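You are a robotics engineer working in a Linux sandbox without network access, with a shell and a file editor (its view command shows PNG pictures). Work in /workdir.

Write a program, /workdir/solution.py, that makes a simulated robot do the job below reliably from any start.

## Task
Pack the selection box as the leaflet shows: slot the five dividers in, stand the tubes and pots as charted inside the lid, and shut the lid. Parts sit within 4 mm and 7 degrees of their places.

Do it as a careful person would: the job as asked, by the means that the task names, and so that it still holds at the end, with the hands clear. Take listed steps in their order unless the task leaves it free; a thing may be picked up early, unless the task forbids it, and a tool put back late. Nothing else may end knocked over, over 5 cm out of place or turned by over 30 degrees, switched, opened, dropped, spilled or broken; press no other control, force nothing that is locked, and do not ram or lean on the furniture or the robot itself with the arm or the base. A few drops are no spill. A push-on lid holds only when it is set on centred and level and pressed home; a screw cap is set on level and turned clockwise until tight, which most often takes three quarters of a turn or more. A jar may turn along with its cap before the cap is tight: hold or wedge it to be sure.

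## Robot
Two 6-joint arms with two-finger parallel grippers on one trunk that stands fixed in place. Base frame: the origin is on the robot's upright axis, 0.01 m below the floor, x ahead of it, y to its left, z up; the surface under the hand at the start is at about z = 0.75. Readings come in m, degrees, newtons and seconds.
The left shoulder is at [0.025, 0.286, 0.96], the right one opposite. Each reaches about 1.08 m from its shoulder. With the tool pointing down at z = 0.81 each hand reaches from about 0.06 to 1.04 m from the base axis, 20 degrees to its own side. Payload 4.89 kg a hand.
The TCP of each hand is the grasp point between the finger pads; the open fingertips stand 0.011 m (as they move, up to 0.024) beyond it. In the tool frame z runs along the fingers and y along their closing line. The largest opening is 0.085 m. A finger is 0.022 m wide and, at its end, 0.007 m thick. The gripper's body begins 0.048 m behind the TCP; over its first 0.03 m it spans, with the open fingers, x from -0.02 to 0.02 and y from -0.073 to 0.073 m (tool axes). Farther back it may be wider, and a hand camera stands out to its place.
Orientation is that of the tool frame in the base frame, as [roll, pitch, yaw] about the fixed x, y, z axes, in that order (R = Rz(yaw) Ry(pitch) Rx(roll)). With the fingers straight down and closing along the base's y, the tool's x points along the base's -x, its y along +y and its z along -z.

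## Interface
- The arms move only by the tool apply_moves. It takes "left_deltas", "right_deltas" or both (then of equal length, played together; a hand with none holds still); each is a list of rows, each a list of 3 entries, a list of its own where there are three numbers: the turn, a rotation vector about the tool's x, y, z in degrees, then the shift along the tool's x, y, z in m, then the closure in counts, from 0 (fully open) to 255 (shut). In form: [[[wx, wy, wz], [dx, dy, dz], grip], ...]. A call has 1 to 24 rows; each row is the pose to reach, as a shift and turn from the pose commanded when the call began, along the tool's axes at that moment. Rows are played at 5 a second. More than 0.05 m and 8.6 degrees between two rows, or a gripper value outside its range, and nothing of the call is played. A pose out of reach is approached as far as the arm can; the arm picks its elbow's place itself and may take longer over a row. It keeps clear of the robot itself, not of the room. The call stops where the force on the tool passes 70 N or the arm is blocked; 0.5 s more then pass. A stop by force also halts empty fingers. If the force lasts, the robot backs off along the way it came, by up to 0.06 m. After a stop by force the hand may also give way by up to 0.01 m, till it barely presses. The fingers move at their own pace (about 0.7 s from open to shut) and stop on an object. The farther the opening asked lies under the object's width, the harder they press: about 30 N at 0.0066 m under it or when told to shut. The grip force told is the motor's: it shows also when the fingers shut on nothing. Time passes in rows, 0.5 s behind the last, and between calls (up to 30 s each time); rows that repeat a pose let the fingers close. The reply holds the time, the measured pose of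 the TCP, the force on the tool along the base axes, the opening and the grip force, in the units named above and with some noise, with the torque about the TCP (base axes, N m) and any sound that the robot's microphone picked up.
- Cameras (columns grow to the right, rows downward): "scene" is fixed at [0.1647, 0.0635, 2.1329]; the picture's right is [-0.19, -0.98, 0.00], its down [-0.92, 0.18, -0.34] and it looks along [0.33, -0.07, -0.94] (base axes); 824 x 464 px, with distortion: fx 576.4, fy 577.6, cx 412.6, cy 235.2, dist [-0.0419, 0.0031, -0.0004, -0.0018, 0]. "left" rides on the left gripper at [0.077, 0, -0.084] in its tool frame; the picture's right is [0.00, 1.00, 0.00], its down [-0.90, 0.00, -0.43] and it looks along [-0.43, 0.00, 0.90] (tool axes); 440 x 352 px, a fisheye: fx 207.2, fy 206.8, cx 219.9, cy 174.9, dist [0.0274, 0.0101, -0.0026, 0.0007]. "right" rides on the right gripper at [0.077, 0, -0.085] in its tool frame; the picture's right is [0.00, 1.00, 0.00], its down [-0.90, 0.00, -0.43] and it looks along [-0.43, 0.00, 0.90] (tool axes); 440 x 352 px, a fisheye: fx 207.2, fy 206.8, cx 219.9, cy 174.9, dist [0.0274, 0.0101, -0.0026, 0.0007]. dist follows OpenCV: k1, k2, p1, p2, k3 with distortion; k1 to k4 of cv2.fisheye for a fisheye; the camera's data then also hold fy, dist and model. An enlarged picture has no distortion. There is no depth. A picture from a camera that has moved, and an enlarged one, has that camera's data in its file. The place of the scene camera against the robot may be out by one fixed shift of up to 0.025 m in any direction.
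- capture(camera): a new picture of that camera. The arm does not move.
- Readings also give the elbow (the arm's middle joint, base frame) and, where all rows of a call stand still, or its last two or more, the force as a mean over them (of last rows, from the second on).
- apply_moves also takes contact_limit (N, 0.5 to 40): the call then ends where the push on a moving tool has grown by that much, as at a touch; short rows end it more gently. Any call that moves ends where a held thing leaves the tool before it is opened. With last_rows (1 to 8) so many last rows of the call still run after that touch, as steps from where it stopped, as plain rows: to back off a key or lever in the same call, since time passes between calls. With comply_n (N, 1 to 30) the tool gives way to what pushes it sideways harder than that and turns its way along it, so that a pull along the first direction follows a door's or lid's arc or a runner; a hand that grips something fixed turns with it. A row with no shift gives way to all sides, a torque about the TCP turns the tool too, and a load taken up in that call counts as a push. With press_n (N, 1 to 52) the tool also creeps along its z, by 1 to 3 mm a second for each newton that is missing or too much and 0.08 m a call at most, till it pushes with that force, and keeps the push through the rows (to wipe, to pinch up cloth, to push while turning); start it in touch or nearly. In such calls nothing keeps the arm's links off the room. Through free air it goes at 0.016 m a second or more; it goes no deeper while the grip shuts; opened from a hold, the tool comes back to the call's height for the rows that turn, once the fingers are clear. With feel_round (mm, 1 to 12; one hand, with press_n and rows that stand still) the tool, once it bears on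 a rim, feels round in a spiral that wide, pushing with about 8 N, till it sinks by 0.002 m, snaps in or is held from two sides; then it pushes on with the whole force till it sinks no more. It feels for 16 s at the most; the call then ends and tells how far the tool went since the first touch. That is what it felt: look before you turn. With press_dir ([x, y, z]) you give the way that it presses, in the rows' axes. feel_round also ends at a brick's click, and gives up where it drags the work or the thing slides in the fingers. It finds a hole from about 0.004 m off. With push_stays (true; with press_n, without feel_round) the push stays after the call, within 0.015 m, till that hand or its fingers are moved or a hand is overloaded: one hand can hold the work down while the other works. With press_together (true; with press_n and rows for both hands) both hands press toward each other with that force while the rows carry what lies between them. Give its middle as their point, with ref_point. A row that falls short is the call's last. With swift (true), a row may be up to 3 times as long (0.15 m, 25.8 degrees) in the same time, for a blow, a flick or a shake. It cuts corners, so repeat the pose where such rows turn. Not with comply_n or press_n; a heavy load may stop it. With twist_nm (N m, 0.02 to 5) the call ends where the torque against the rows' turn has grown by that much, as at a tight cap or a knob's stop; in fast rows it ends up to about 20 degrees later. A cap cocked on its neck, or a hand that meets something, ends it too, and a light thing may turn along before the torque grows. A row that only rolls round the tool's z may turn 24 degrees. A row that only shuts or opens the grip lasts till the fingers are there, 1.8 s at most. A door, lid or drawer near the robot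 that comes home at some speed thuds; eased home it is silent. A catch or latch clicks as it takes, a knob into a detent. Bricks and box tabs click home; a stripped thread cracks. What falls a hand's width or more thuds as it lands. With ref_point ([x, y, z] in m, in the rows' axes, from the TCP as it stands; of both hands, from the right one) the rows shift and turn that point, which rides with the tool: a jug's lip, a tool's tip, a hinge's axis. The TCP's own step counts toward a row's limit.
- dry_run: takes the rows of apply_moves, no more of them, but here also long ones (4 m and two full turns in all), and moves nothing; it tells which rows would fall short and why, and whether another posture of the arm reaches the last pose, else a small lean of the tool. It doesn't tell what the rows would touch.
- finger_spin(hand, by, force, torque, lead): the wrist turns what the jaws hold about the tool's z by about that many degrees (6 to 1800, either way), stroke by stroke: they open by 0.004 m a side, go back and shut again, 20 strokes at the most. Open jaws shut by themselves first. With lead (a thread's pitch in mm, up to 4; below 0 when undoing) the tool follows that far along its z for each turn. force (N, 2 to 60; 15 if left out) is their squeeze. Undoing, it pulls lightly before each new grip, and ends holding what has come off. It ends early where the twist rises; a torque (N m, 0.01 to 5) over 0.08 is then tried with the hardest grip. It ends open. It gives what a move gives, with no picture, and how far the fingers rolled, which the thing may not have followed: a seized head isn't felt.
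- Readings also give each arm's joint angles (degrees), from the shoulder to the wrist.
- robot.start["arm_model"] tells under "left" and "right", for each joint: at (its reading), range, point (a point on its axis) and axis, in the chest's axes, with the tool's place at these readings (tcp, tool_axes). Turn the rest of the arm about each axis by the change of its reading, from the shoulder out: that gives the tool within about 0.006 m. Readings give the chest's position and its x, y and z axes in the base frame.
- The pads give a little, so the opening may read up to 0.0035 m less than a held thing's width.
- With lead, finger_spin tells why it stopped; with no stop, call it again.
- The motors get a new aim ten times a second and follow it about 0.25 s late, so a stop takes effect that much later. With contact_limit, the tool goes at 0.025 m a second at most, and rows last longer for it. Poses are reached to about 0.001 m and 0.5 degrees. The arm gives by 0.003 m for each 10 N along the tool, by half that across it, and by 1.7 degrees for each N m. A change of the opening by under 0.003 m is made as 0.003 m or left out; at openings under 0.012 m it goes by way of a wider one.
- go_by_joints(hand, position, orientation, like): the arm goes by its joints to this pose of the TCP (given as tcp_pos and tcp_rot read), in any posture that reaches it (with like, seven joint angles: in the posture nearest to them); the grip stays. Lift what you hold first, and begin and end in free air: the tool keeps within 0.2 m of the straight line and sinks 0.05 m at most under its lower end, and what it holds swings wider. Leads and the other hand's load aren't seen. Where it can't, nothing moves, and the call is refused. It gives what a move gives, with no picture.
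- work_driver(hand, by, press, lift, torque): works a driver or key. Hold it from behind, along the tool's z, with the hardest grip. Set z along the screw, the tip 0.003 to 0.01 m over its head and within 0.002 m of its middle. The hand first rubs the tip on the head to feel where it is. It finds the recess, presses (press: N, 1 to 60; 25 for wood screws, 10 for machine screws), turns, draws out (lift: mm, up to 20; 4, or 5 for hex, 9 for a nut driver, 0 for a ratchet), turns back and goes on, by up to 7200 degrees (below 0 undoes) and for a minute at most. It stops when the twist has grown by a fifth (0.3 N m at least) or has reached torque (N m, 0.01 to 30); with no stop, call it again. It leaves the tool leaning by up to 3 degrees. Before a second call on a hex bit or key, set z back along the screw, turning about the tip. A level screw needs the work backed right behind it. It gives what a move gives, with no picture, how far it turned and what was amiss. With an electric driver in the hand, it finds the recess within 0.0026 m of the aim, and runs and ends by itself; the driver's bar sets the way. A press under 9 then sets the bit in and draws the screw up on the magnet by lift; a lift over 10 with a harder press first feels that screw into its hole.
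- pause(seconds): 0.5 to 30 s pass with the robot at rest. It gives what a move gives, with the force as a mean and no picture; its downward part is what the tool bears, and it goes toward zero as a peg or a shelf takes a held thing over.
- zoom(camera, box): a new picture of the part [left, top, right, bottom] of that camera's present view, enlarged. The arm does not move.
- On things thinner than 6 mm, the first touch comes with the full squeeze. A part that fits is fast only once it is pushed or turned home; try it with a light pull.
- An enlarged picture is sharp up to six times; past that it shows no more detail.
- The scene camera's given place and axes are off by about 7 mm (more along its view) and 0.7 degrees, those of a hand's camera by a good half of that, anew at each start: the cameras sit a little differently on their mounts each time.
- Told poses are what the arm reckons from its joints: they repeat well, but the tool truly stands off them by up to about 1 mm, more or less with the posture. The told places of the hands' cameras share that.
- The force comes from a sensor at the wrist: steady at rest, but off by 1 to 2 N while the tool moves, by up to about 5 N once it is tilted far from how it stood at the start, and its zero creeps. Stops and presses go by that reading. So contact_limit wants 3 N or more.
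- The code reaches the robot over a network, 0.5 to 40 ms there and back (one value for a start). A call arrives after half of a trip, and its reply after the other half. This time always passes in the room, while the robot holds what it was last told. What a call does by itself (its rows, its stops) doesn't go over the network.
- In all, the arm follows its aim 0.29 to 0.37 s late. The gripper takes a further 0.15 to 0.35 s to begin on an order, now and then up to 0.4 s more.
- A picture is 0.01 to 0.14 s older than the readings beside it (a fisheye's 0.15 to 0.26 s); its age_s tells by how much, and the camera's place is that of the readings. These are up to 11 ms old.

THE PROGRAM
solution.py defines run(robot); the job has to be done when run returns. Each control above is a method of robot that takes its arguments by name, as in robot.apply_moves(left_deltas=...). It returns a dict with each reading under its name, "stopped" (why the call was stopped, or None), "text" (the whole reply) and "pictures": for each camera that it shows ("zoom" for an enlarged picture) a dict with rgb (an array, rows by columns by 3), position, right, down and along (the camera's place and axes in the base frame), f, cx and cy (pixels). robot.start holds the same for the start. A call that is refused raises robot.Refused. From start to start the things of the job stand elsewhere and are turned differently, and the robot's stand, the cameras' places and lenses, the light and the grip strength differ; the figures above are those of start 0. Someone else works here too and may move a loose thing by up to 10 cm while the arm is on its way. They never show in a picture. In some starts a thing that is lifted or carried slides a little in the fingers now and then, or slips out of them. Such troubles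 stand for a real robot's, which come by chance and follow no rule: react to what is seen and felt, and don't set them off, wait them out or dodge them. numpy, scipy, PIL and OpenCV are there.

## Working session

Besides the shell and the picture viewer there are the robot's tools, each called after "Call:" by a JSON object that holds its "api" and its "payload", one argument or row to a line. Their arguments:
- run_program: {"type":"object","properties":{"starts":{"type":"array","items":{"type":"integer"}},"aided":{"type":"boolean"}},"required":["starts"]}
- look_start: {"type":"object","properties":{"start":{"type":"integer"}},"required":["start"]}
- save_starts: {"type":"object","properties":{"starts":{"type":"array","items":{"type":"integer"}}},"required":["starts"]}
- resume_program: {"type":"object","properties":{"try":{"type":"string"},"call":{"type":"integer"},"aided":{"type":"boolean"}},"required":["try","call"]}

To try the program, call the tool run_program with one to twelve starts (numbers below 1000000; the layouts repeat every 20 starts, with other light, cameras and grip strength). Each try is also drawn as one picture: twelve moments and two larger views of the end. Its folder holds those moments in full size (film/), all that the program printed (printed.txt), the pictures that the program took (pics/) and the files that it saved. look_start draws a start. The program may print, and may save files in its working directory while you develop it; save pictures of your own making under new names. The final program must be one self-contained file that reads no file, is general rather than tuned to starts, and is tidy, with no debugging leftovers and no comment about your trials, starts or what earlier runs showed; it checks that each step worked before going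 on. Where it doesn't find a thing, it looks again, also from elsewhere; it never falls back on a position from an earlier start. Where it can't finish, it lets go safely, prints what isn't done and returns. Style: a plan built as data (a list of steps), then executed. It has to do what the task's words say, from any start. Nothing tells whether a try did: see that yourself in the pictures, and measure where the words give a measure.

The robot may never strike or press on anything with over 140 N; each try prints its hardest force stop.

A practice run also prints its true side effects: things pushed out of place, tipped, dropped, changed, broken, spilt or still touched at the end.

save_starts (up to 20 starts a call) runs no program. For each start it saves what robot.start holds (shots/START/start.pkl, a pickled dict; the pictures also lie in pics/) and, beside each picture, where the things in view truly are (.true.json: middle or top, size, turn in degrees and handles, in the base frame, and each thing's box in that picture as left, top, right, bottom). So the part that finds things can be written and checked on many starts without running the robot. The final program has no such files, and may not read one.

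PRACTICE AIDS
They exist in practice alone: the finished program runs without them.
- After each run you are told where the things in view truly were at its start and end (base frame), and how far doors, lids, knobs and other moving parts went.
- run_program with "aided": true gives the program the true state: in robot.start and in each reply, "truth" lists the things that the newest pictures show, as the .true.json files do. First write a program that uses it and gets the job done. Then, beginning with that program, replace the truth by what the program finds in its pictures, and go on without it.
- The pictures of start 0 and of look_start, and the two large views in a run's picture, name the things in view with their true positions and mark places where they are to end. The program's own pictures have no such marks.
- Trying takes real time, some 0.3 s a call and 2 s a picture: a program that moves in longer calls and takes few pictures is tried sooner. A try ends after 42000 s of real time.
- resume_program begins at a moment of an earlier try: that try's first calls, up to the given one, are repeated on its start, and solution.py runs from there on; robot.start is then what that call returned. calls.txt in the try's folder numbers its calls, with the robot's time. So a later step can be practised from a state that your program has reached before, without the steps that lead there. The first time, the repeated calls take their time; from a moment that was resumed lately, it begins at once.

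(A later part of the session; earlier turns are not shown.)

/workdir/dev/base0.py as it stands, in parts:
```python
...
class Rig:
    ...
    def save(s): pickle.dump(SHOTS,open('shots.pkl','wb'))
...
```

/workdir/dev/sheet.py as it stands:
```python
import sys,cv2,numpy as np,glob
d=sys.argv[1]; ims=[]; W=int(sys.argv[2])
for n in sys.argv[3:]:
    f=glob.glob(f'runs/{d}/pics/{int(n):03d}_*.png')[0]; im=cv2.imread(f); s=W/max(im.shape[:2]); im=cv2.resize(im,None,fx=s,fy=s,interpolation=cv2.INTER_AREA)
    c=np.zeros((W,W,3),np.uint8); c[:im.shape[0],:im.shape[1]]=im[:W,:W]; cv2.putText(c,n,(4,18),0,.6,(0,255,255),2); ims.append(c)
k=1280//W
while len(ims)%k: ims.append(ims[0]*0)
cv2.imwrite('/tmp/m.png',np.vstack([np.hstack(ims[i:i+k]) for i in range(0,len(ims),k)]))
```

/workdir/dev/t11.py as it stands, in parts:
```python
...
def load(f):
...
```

View /workdir/runs/049_start221/film.png

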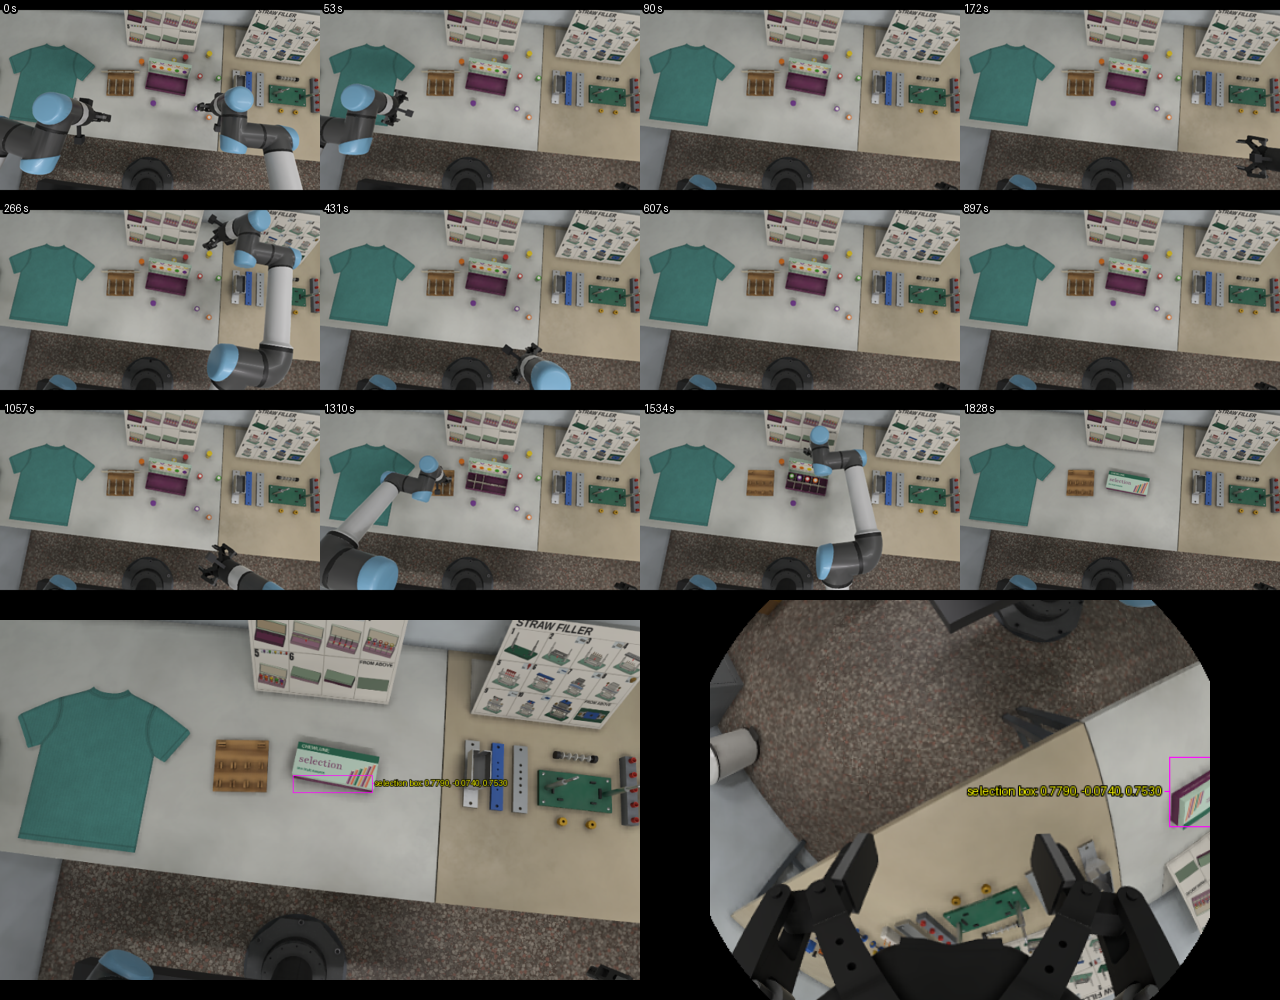

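View /tmp/m.png

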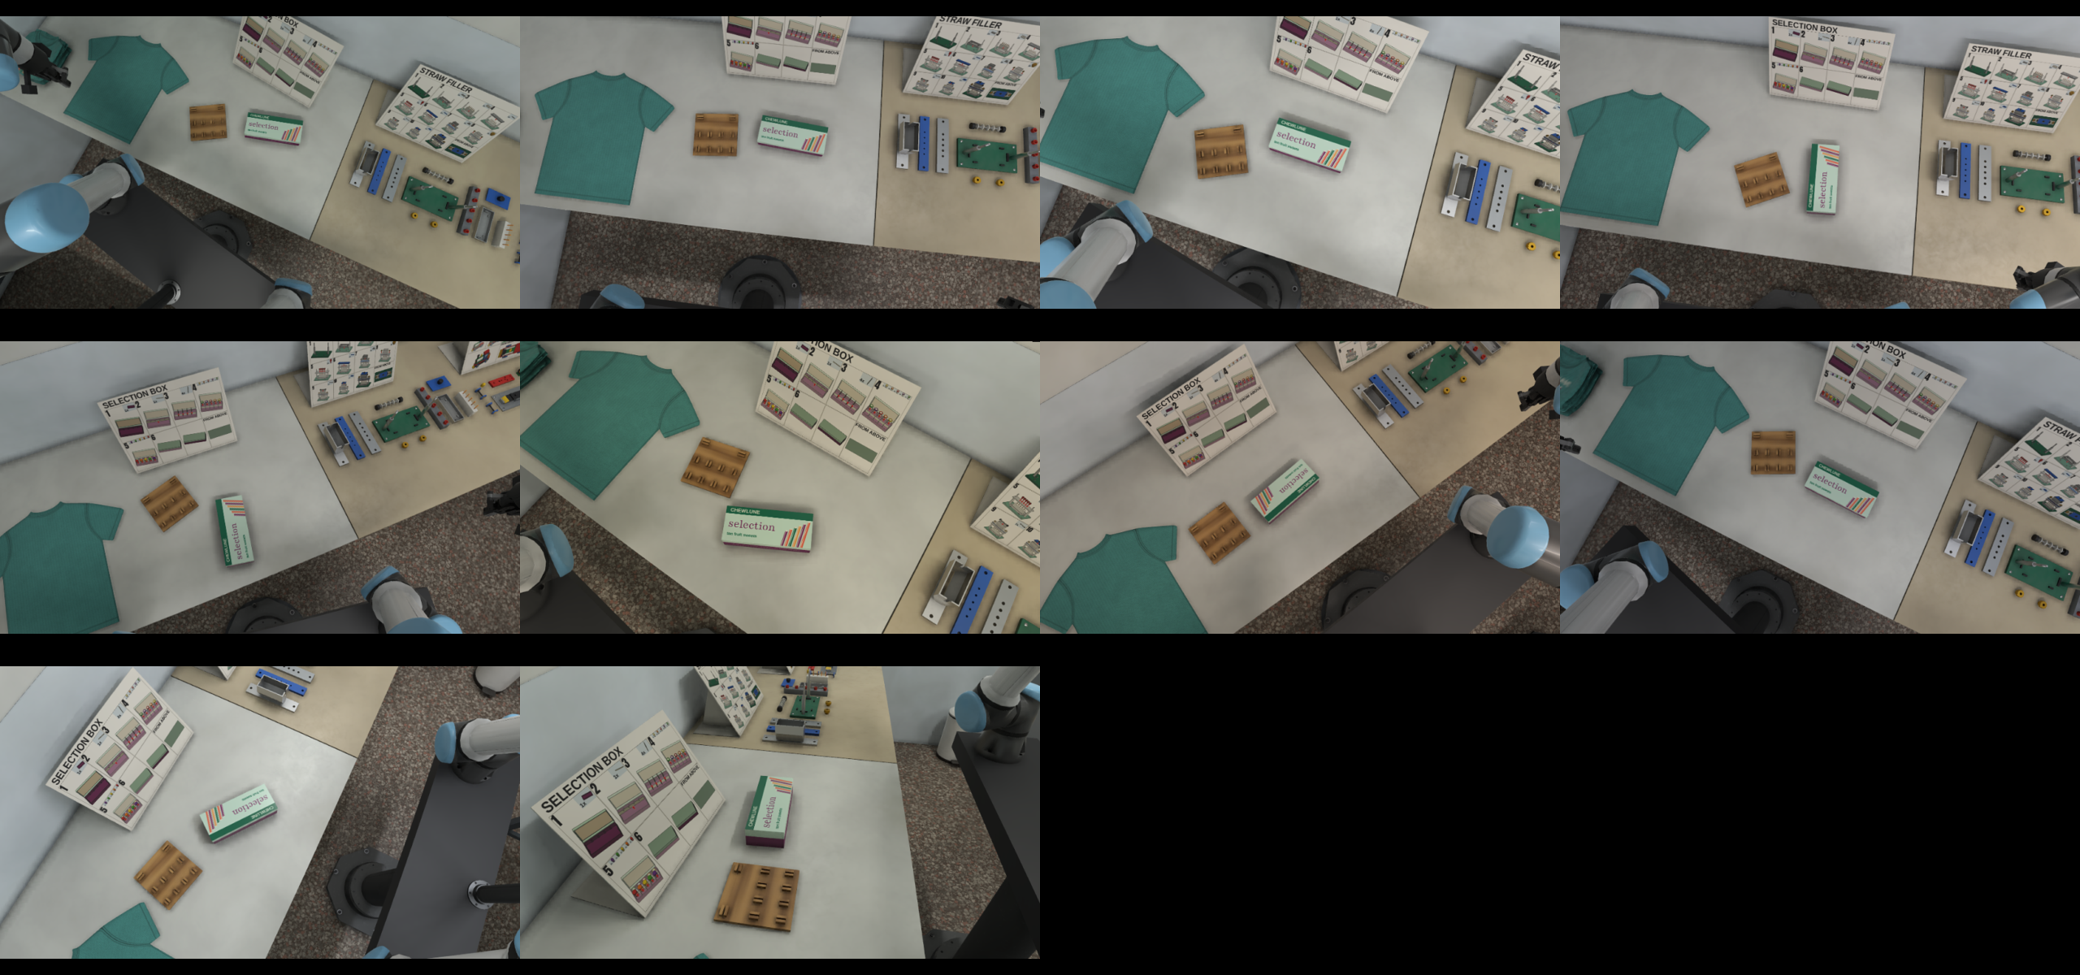

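```bash
cd /workdir && python3 -c "
from PIL import Image
import glob,os
ims=[]
for s in range(220,230):
    f=sorted(glob.glob(f'runs/049_start{s}/pics/*.png'), key=lambda p:int(os.path.basename(p).split('_')[0]))[-1]
    im=Image.open(f).convert('RGB'); print(f, im.size)
    im.thumbnail((400,320)); ims.append(im)
m=Image.new('RGB',(400*4,320*3))
for i,im in enumerate(ims): m.paste(im,((i%4)*400,(i//4)*320))
m.save('/tmp/m2.png')
"; ls runs/049_start221/pics/*.png | wc -l; grep -n "zoom\|capture" runs/049_start221/calls.txt | head -140 | cut -c1-70
```

```text
runs/049_start220/pics/439_zoom.png (440, 440)
runs/049_start221/pics/868_zoom.png (440, 440)
runs/049_start222/pics/450_zoom.png (440, 440)
runs/049_start223/pics/467_zoom.png (440, 440)
runs/049_start224/pics/464_zoom.png (440, 440)
runs/049_start225/pics/494_zoom.png (440, 440)
runs/049_start226/pics/440_zoom.png (440, 440)
runs/049_start227/pics/456_zoom.png (440, 440)
runs/049_start228/pics/477_zoom.png (440, 440)
runs/049_start229/pics/451_zoom.png (440, 440)
210
4:4 7.8 s zoom
7:7 12.2 s zoom
12:12 24.1 s zoom
15:15 29.0 s zoom
18:18 34.0 s zoom
21:21 37.9 s zoom
24:24 42.2 s zoom
30:30 57.2 s zoom
33:33 61.1 s zoom
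36:36 65.5 s zoom
39:39 70.8 s zoom
42:42 74.8 s zoom
45:45 79.3 s zoom
48:48 84.8 s zoom
52:52 94.8 s zoom
55:55 98.1 s zoom
58:58 102.1 s zoom
61:61 106.2 s zoom
64:64 110.7 s zoom
67:67 114.2 s zoom
71:71 124.2 s zoom
75:75 139.8 s zoom
78:78 150.4 s zoom
81:81 162.2 s zoom
84:84 172.8 s zoom
87:87 185.4 s zoom
91:91 204.7 s zoom
95:95 225.4 s zoom
98:98 240.3 s zoom
101:101 244.2 s zoom
104:104 247.9 s zoom
107:107 252.6 s zoom
110:110 256.9 s zoom
113:113 262.0 s zoom
116:116 267.1 s zoom
119:119 276.5 s zoom
122:122 285.6 s zoom
125:125 295.6 s zoom
128:128 307.3 s zoom
131:131 317.6 s zoom
134:134 330.2 s zoom
138:138 348.4 s zoom
142:142 367.2 s zoom
145:145 370.5 s zoom
148:148 374.5 s zoom
151:151 378.5 s zoom
154:154 383.2 s zoom
157:157 386.7 s zoom
161:161 396.7 s zoom
165:165 412.1 s zoom
168:168 421.9 s zoom
171:171 432.1 s zoom
174:174 442.2 s zoom
177:177 454.2 s zoom
181:181 472.5 s zoom
185:185 491.2 s zoom
188:188 504.5 s zoom
191:191 508.3 s zoom
194:194 512.0 s zoom
197:197 516.7 s zoom
200:200 520.8 s zoom
203:203 526.0 s zoom
206:206 531.1 s zoom
209:209 540.8 s zoom
212:212 550.1 s zoom
215:215 560.2 s zoom
218:218 571.9 s zoom
221:221 583.1 s zoom
224:224 595.9 s zoom
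228:228 613.1 s zoom
232:232 631.5 s zoom
235:235 635.0 s zoom
238:238 639.0 s zoom
241:241 643.0 s zoom
244:244 647.5 s zoom
247:247 651.0 s zoom
251:251 661.0 s zoom
255:255 676.0 s zoom
258:258 685.6 s zoom
261:261 695.7 s zoom
264:264 705.6 s zoom
267:267 717.4 s zoom
271:271 736.1 s zoom
275:275 755.5 s zoom
278:278 769.5 s zoom
281:281 773.3 s zoom
284:284 777.0 s zoom
287:287 781.8 s zoom
290:290 786.0 s zoom
293:293 789.9 s zoom
296:296 795.0 s zoom
299:299 805.5 s zoom
302:302 815.2 s zoom
305:305 825.5 s zoom
308:308 836.5 s zoom
312:312 851.7 s zoom
315:315 865.6 s zoom
319:319 883.3 s zoom
323:323 902.4 s zoom
326:326 905.7 s zoom
329:329 909.6 s zoom
332:332 913.7 s zoom
335:335 918.2 s zoom
338:338 921.9 s zoom
342:342 931.9 s zoom
346:346 947.5 s zoom
349:349 957.3 s zoom
352:352 967.5 s zoom
355:355 977.3 s zoom
358:358 988.9 s zoom
362:362 1006.6 s zoom
366:366 1024.3 s zoom
369:369 1036.4 s zoom
372:372 1040.2 s zoom
375:375 1043.9 s zoom
378:378 1048.6 s zoom
381:381 1052.9 s zoom
384:384 1058.2 s zoom
387:387 1063.2 s zoom
390:390 1072.4 s zoom
393:393 1083.5 s zoom
397:397 1097.2 s zoom
400:400 1108.5 s zoom
404:404 1125.2 s zoom
409:409 1138.8 s zoom
413:413 1147.5 s zoom
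418:418 1164.9 s zoom
425:425 1176.0 s zoom
427:427 1177.1 s zoom
434:434 1188.1 s zoom
439:439 1196.4 s zoom
442:442 1200.8 s zoom
449:449 1213.2 s zoom
451:451 1214.3 s zoom
458:458 1224.9 s zoom
463:463 1232.4 s zoom
466:466 1235.9 s zoom
473:473 1248.1 s zoom
475:475 1249.2 s zoom
482:482 1259.8 s zoom
```

View /tmp/m2.png

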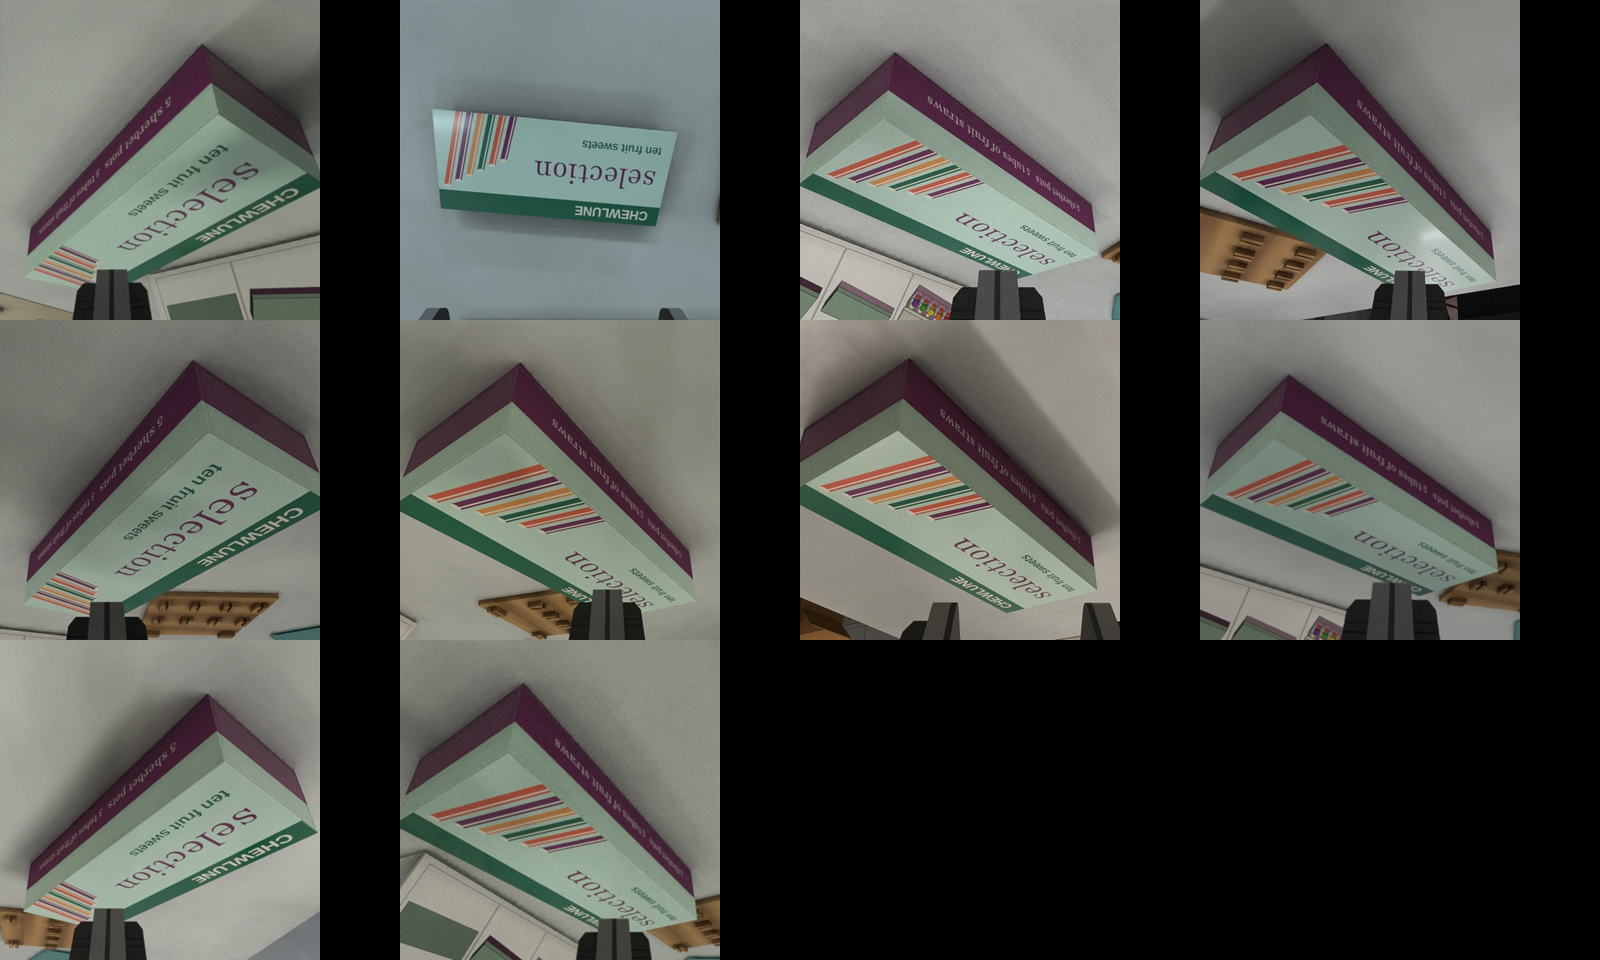

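```bash
cd /workdir && python3 dev/sheet.py 049_start221 330 15 18 21 24 30 33 36 39 42 45 48 52 55 58 61 64 67 71 409 413 && ls shots | head -30 && python3 -c "
import json,glob
for f in glob.glob('shots/1/pics/*scene*.true.json'):
    for t in json.load(open(f)) if isinstance(json.load(open(f)),list) else json.load(open(f)).get('things',[]):
        print(str(t)[:200])
"
```

```text
Traceback (most recent call last):
  File "/workdir/dev/sheet.py", line 4, in <module>
    f=glob.glob(f'runs/{d}/pics/{int(n):03d}_*.png')[0]; im=cv2.imread(f); s=W/max(im.shape[:2]); im=cv2.resize(im,None,fx=s,fy=s,interpolation=cv2.INTER_AREA)
      ~~~~~~~~~~~~~~~~~~~~~~~~~~~~~~~~~~~~~~~~~~~~~~^^^
IndexError: list index out of range
```

View /tmp/m.png

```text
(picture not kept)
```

```bash
cd /workdir && sed -n 1,150p src/50_bench.py; grep -n "def cap_candidates" -A45 src/*.py | cut -d- -f3- | head -70
```

```text
# ---------------------------------------------------------------- the bench and ways across it

class Bench:
    """What is known of the things on the bench, and how the arms get about between them."""

    def __init__(self, robot):
        self.arms = [Arm(robot, "left"), Arm(robot, "right")]
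        self.table, self.box, self.holder, self.leaflet = NOMINAL_TABLE, None, None, None
        self.lid_angle = LID_OPEN
        self.home, self.landmarks = None, None      # where the box, and all the job's things, first stood
        self.border = np.inf        # how far along the leaflet the next job's tall things may begin
        self.dividers = [Divider("long divider", LONG_HALF)]
        self.dividers += [Divider("short divider", SHORT_HALF) for _ in SHORT_SEATS_X]
        self.sweets = {(kind, colour): Sweet(kind, colour) for kind in ("tube", "pot") for colour in IS_COLOUR}
        self.parts = self.dividers + list(self.sweets.values())

    def set_box(self, pose):
        for part in self.parts:
            if part.packed:
                part.pose = pose @ inverse(self.box) @ part.pose
        self.box = pose

    def lid(self, opened):
        """The lid's frame: origin on the hinge, the free edge toward -y, the top toward z."""
        return self.box @ shift(0, BOX_Y, BOX_TOP) @ turn("x", -opened)

    def lid_solid(self, opened):
        return Solid(self.lid(opened), (-BOX_X, -2 * BOX_Y, 0), (BOX_X, 0, LID_DEPTH))

    def seats(self):
        """Where the dividers stand in the holder, the long one first."""
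        return [self.holder @ shift(0, LONG_SEAT, HOLDER_TOP)] + [
            self.holder @ shift(x, SHORT_SEAT_Y, HOLDER_TOP) @ turn("z", 90) for x in SHORT_SEATS_X]

    def over_box(self, point):
        return bool((abs(apply(inverse(self.box), point)[:2]) < (BOX_X + 0.005, BOX_Y + 0.005)).all())

    def ground(self, point):
        """The height of what a thing at that point would stand on."""
        for pose, halves, height in ((self.box, (BOX_X, BOX_Y), BOX_FLOOR), (self.holder, HOLDER_HALF, HOLDER_TOP)):
            if pose is not None and (abs(apply(inverse(pose), point)[:2]) < halves).all():
                return self.table + height
        return self.table

    def claim(self, points):
        """Takes it that the next job's tall things stand to the right of the points."""
        self.border = min(self.border, apply(inverse(self.leaflet), points)[:, 1].min())

    def holding(self, part):
        return next((arm for arm in self.arms if arm.load is part), None)

    def solids(self, *without):
        """All obstacles but the named fixtures and the given parts."""
        found = {"table": [Solid(np.eye(4), (-1, -2, 0), (2, 2, self.table))]}
        if self.box is None:
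            found["unknown"] = [Solid(np.eye(4), (WORK_X[0], -2, 0), (2, 2, self.table + 0.27))]
        else:
            found["lid"] = [self.lid_solid(self.lid_angle)]
            found["box"] = [Solid(self.box @ turn("z", yaw), low, (BOX_X, BOX_Y, BOX_TOP)) for yaw in (0, 180)
                            for low in ((BOX_X - WALL - RIB, -BOX_Y, 0), (-BOX_X, BOX_Y - WALL - RIB, 0))]
            found["box"].append(Solid(self.box, (-BOX_X, -BOX_Y, 0), (BOX_X, BOX_Y, BOX_FLOOR)))
        if self.holder is not None:
            found["holder"] = [Solid(self.holder, (-HOLDER_HALF, -HOLDER_HALF, 0),
                                     (HOLDER_HALF, HOLDER_HALF, HOLDER_TOP))]
            found["holder"] += [Solid(seat @ shift(x * side), (-0.011, -0.0085, 0), (0.011, 0.0085, 0.01))
                                for seat, x in zip(self.seats(), HOLDER_BLOCKS) for side in (-1, 1)]
        if self.leaflet is not None:
            found["leaflet"] = [Solid(self.leaflet @ turn("y", LEAFLET_LEAN), (0, -LEAFLET_HALF, 0),
                                      (0.15, LEAFLET_HALF, LEAFLET_LENGTH))]
        if np.isfinite(self.border):
            found["next job"] = [Solid(self.leaflet, (-2, self.border, 0), (2, -2, CLUTTER_RIGHT - 0.02))]
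        for part in self.parts:
            if part.pose is not None and not self.holding(part):
                found[part] = [part.solid()]
        return [solid for key, some in found.items() if key not in without for solid in some]

    def screens(self, *without):
        return self.solids("unknown", "next job", "table", "holder", *without)

    def clutter(self):
        """Where other jobs' things may be, to either side of this one's: the arms' links keep out of there."""
        if self.landmarks is None:
            return [Solid(np.eye(4), (-1, -2, 0), (2, 2, self.table + CLUTTER_RIGHT))]
        across = apply(inverse(self.leaflet), self.landmarks)[:, 1]
        return [Solid(self.leaflet, (-2, across.min() - 0.03, 0), (2, -2, CLUTTER_RIGHT)),
                Solid(self.leaflet, (-2, across.max() + 0.03, 0), (2, 2, CLUTTER_LEFT))]

    def link_gaps(self, arm, poses, solids):
        links = arm.posture(poses)[2]
        return np.min([solid.gap(links) for solid in solids], (0, 2)) - LINK_RADIUS

    def gaps(self, arm, poses, body, solids):
        """For each tool pose, the least gap from the hand and arm to an obstacle."""
        return np.minimum(least_gaps(poses, body, solids), self.link_gaps(arm, poses, solids + self.clutter()))

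    def clearance(self, arm, poses, body, solids):
        """The same gaps, with -1 for poses that are out of reach."""
        poses = np.asarray(poses)
        gaps, reached = np.full(len(poses), -1.0), np.isfinite(arm.posture(poses)[0])
        gaps[reached] = self.gaps(arm, poses[reached], body, solids)
        return gaps

    def raised(self, arm, pose, height):
        """The pose lifted to a height over the bench, drawn in as far as the reach needs."""
        inward = unit((arm.shoulder - pose[:3, 3]) * (1, 1, 0))
        up = max(0.0, self.table + height - pose[2, 3]) * UP
        options = [shift(*up + inward * pull) @ pose for pull in np.arange(0, 0.25, 0.015)]
        return options[int(np.argmax(arm.posture(options, True)[0] < MAX_SPAN - 0.006))]

    def climb(self, arm, pose, body, solids):
        """Short steps up from a tight spot, shifting and tilting the hand as room and reach need."""
        steps = np.array(list(itertools.product(*[(0, -0.01, 0.01)] * 2, (0.02, 0.005), *[(0, -5, 5)] * 2, [0])))
        gains = steps[:, 2] - 0.2 * norm(steps[:, :2]) - 0.0004 * norm(steps[:, 3:])
        changes, way = np.array([nudge(step) for step in steps]), []
        while pose[2, 3] < self.table + TRAVEL_HEIGHTS[-1]:
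            options = shift(*pose[:3, 3]) @ changes @ frame(pose[:3, :3])
            room = np.minimum(self.gaps(arm, options, body, solids), 0.028)
            strain = np.clip(arm.posture(options, True)[0] - (MAX_SPAN - 0.012), 0, 1)
            pose = options[np.argmax(gains + 4 * room - 2 * strain)]
            way.append(pose)
        return way

    def routes(self, arm, goal, body, solids):
        """Lists of poses by which to get to the goal, the simplest first."""
        yield []
        for height in TRAVEL_HEIGHTS:
            yield [self.raised(arm, pose, height) for pose in (arm.aim, goal)]
        climbs = [[pose] + self.climb(arm, pose, body, solids) for pose in (arm.aim, goal)]
        for detour, height in itertools.product((False, True), TRAVEL_HEIGHTS):
            up, down = (way[:1] + [pose for pose in way if pose[2, 3] < self.table + height] for way in climbs)
            middle = (0.55, 0.2 * arm.side, self.table + height)
            yield up + [frame(way[-1][:3, :3], middle) for way in (up, down) if detour] + down[::-1]

    def way_to(self, arm, goal):
        """The stops of the lowest clear way for the hand to the goal, or None."""
        body = arm.body() if arm.load else np.vstack([arm.body(), arm.body(arm.opening)])
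        solids, start = self.solids() + [self.other(arm).obstacle()], arm.aim
        end_gaps = self.gaps(arm, [start, goal], body, solids)
        best = (-np.inf, None)
        for vias in self.routes(arm, goal, body, solids):
            stops = [start] + vias + [goal]
            stops = [b for a, b in zip(stops, stops[1:]) if distance(a, b) > 1e-4 or angle(a, b) > 0.02]
            if not stops:
                return []
            rows = np.array([row for a, b in zip([start] + stops, stops) for row in arm.leg(a, b, 0.015)])
            if not np.isfinite(arm.posture(rows, True)[0][3:]).all():
                continue
            wanted = np.min([np.minimum(0.024, gap + 0.15 * norm(rows[:, :3, 3] - end[:3, 3])) - 0.002
src/40_parts.py:201:def cap_candidates(view, height):
    """Places at which the view shows something like a cap: (kind, colour, point)."""
    step = 0.0015
    coarse = bench_grid(height, 0.02).reshape(-1, 3)
    shown = coarse[view.frames(coarse)]
    if len(shown) < 2:
        return
    low, high = shown.min(0) - 0.03, shown.max(0) + 0.03
    grid = bench_grid(height, step, (low[0], high[0]), (low[1], high[1]))
    colours = view.colours(grid)
    radii = norm(bench_grid(0, 1, (-17, 18), (-17, 18))) * step

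    def fill(mask, inner, outer):
        ring = (radii >= inner) & (radii <= outer)
        return cv2.filter2D(mask.astype(np.float32), -1, ring / ring.sum())

    pale = fill(is_pale(colours), 0, 0.006)
    for colour, test in IS_COLOUR.items():
        mask = test(colours)
        spill = fill(mask, 0.019, 0.025)
        for kind, score, least in (("pot", fill(mask, 0, 0.0145), 0.88),
                                   ("tube", np.minimum(fill(mask, 0.0102, 0.0135), pale), 0.65)):
            count, labels = cv2.connectedComponents(((score > least) & (spill < 0.5)).astype(np.uint8))
            for label in range(1, count):
                blob = labels == label
                yield kind, colour, grid[blob][(score - spill)[blob].argmax()]
```

```bash
cd /workdir && N=$(ls runs/049_start221/pics/*zoom.png | xargs -n1 basename | cut -d_ -f1 | sort -n); A=$(echo "$N" | sed -n 4,19p); B=$(echo "$N" | awk '$1>400 && $1<422'); echo $A $B; python3 dev/sheet.py 049_start221 330 $A $B; ls shots | tr '\n' ' '; cat dev/sheet.py; head -c 900 shots/1/pics/*scene*.true.json
```

```text
019 023 026 030 038 042 046 050 053 057 061 067 070 074 077 081 402 405 408 413 417 420
0 1 10 11 12 13 14 15 16 17 18 19 2 3 4 5 6 7 8 9 import sys,cv2,numpy as np,glob
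d=sys.argv[1]; ims=[]; W=int(sys.argv[2])
for n in sys.argv[3:]:
    f=glob.glob(f'runs/{d}/pics/{int(n):03d}_*.png')[0]; im=cv2.imread(f); s=W/max(im.shape[:2]); im=cv2.resize(im,None,fx=s,fy=s,interpolation=cv2.INTER_AREA)
    c=np.zeros((W,W,3),np.uint8); c[:im.shape[0],:im.shape[1]]=im[:W,:W]; cv2.putText(c,n,(4,18),0,.6,(0,255,255),2); ims.append(c)
k=1280//W
while len(ims)%k: ims.append(ims[0]*0)
cv2.imwrite('/tmp/m.png',np.vstack([np.hstack(ims[i:i+k]) for i in range(0,len(ims),k)]))
{"time_s": 0.0, "things": [{"name": "selection box", "centre": [0.779, -0.068, 0.765], "size": [0.238, 0.097, 0.032], "yaw": -94.0, "tilt": 0, "foot_top_z": [0.749, 0.781], "box": [391, 155, 489, 238]}, {"name": "long divider", "centre": [0.821, 0.214, 0.771], "size": [0.231, 0.003, 0.028], "yaw": -84.0, "tilt": 0, "foot_top_z": [0.757, 0.785], "box": [313, 113, 393, 150]}, {"name": "short divider", "centre": [0.723, 0.266, 0.771], "size": [0.09, 0.003, 0.028], "yaw": 6.0, "tilt": 0, "foot_top_z": [0.757, 0.785], "box": [308, 136, 326, 170]}, {"name": "short divider", "centre": [0.727, 0.226, 0.771], "size": [0.09, 0.003, 0.028], "yaw": 6.0, "tilt": 0, "foot_top_z": [0.757, 0.785], "box": [323, 143, 340, 176]}, {"name": "short divider", "centre": [0.731, 0.185, 0.771], "size": [0.09, 0.003, 0.028], "yaw": 6.0, "tilt": 0, "foot_top_z": [0.757, 0.785], "box": [337, 149, 354, 182]}, {"name"
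```

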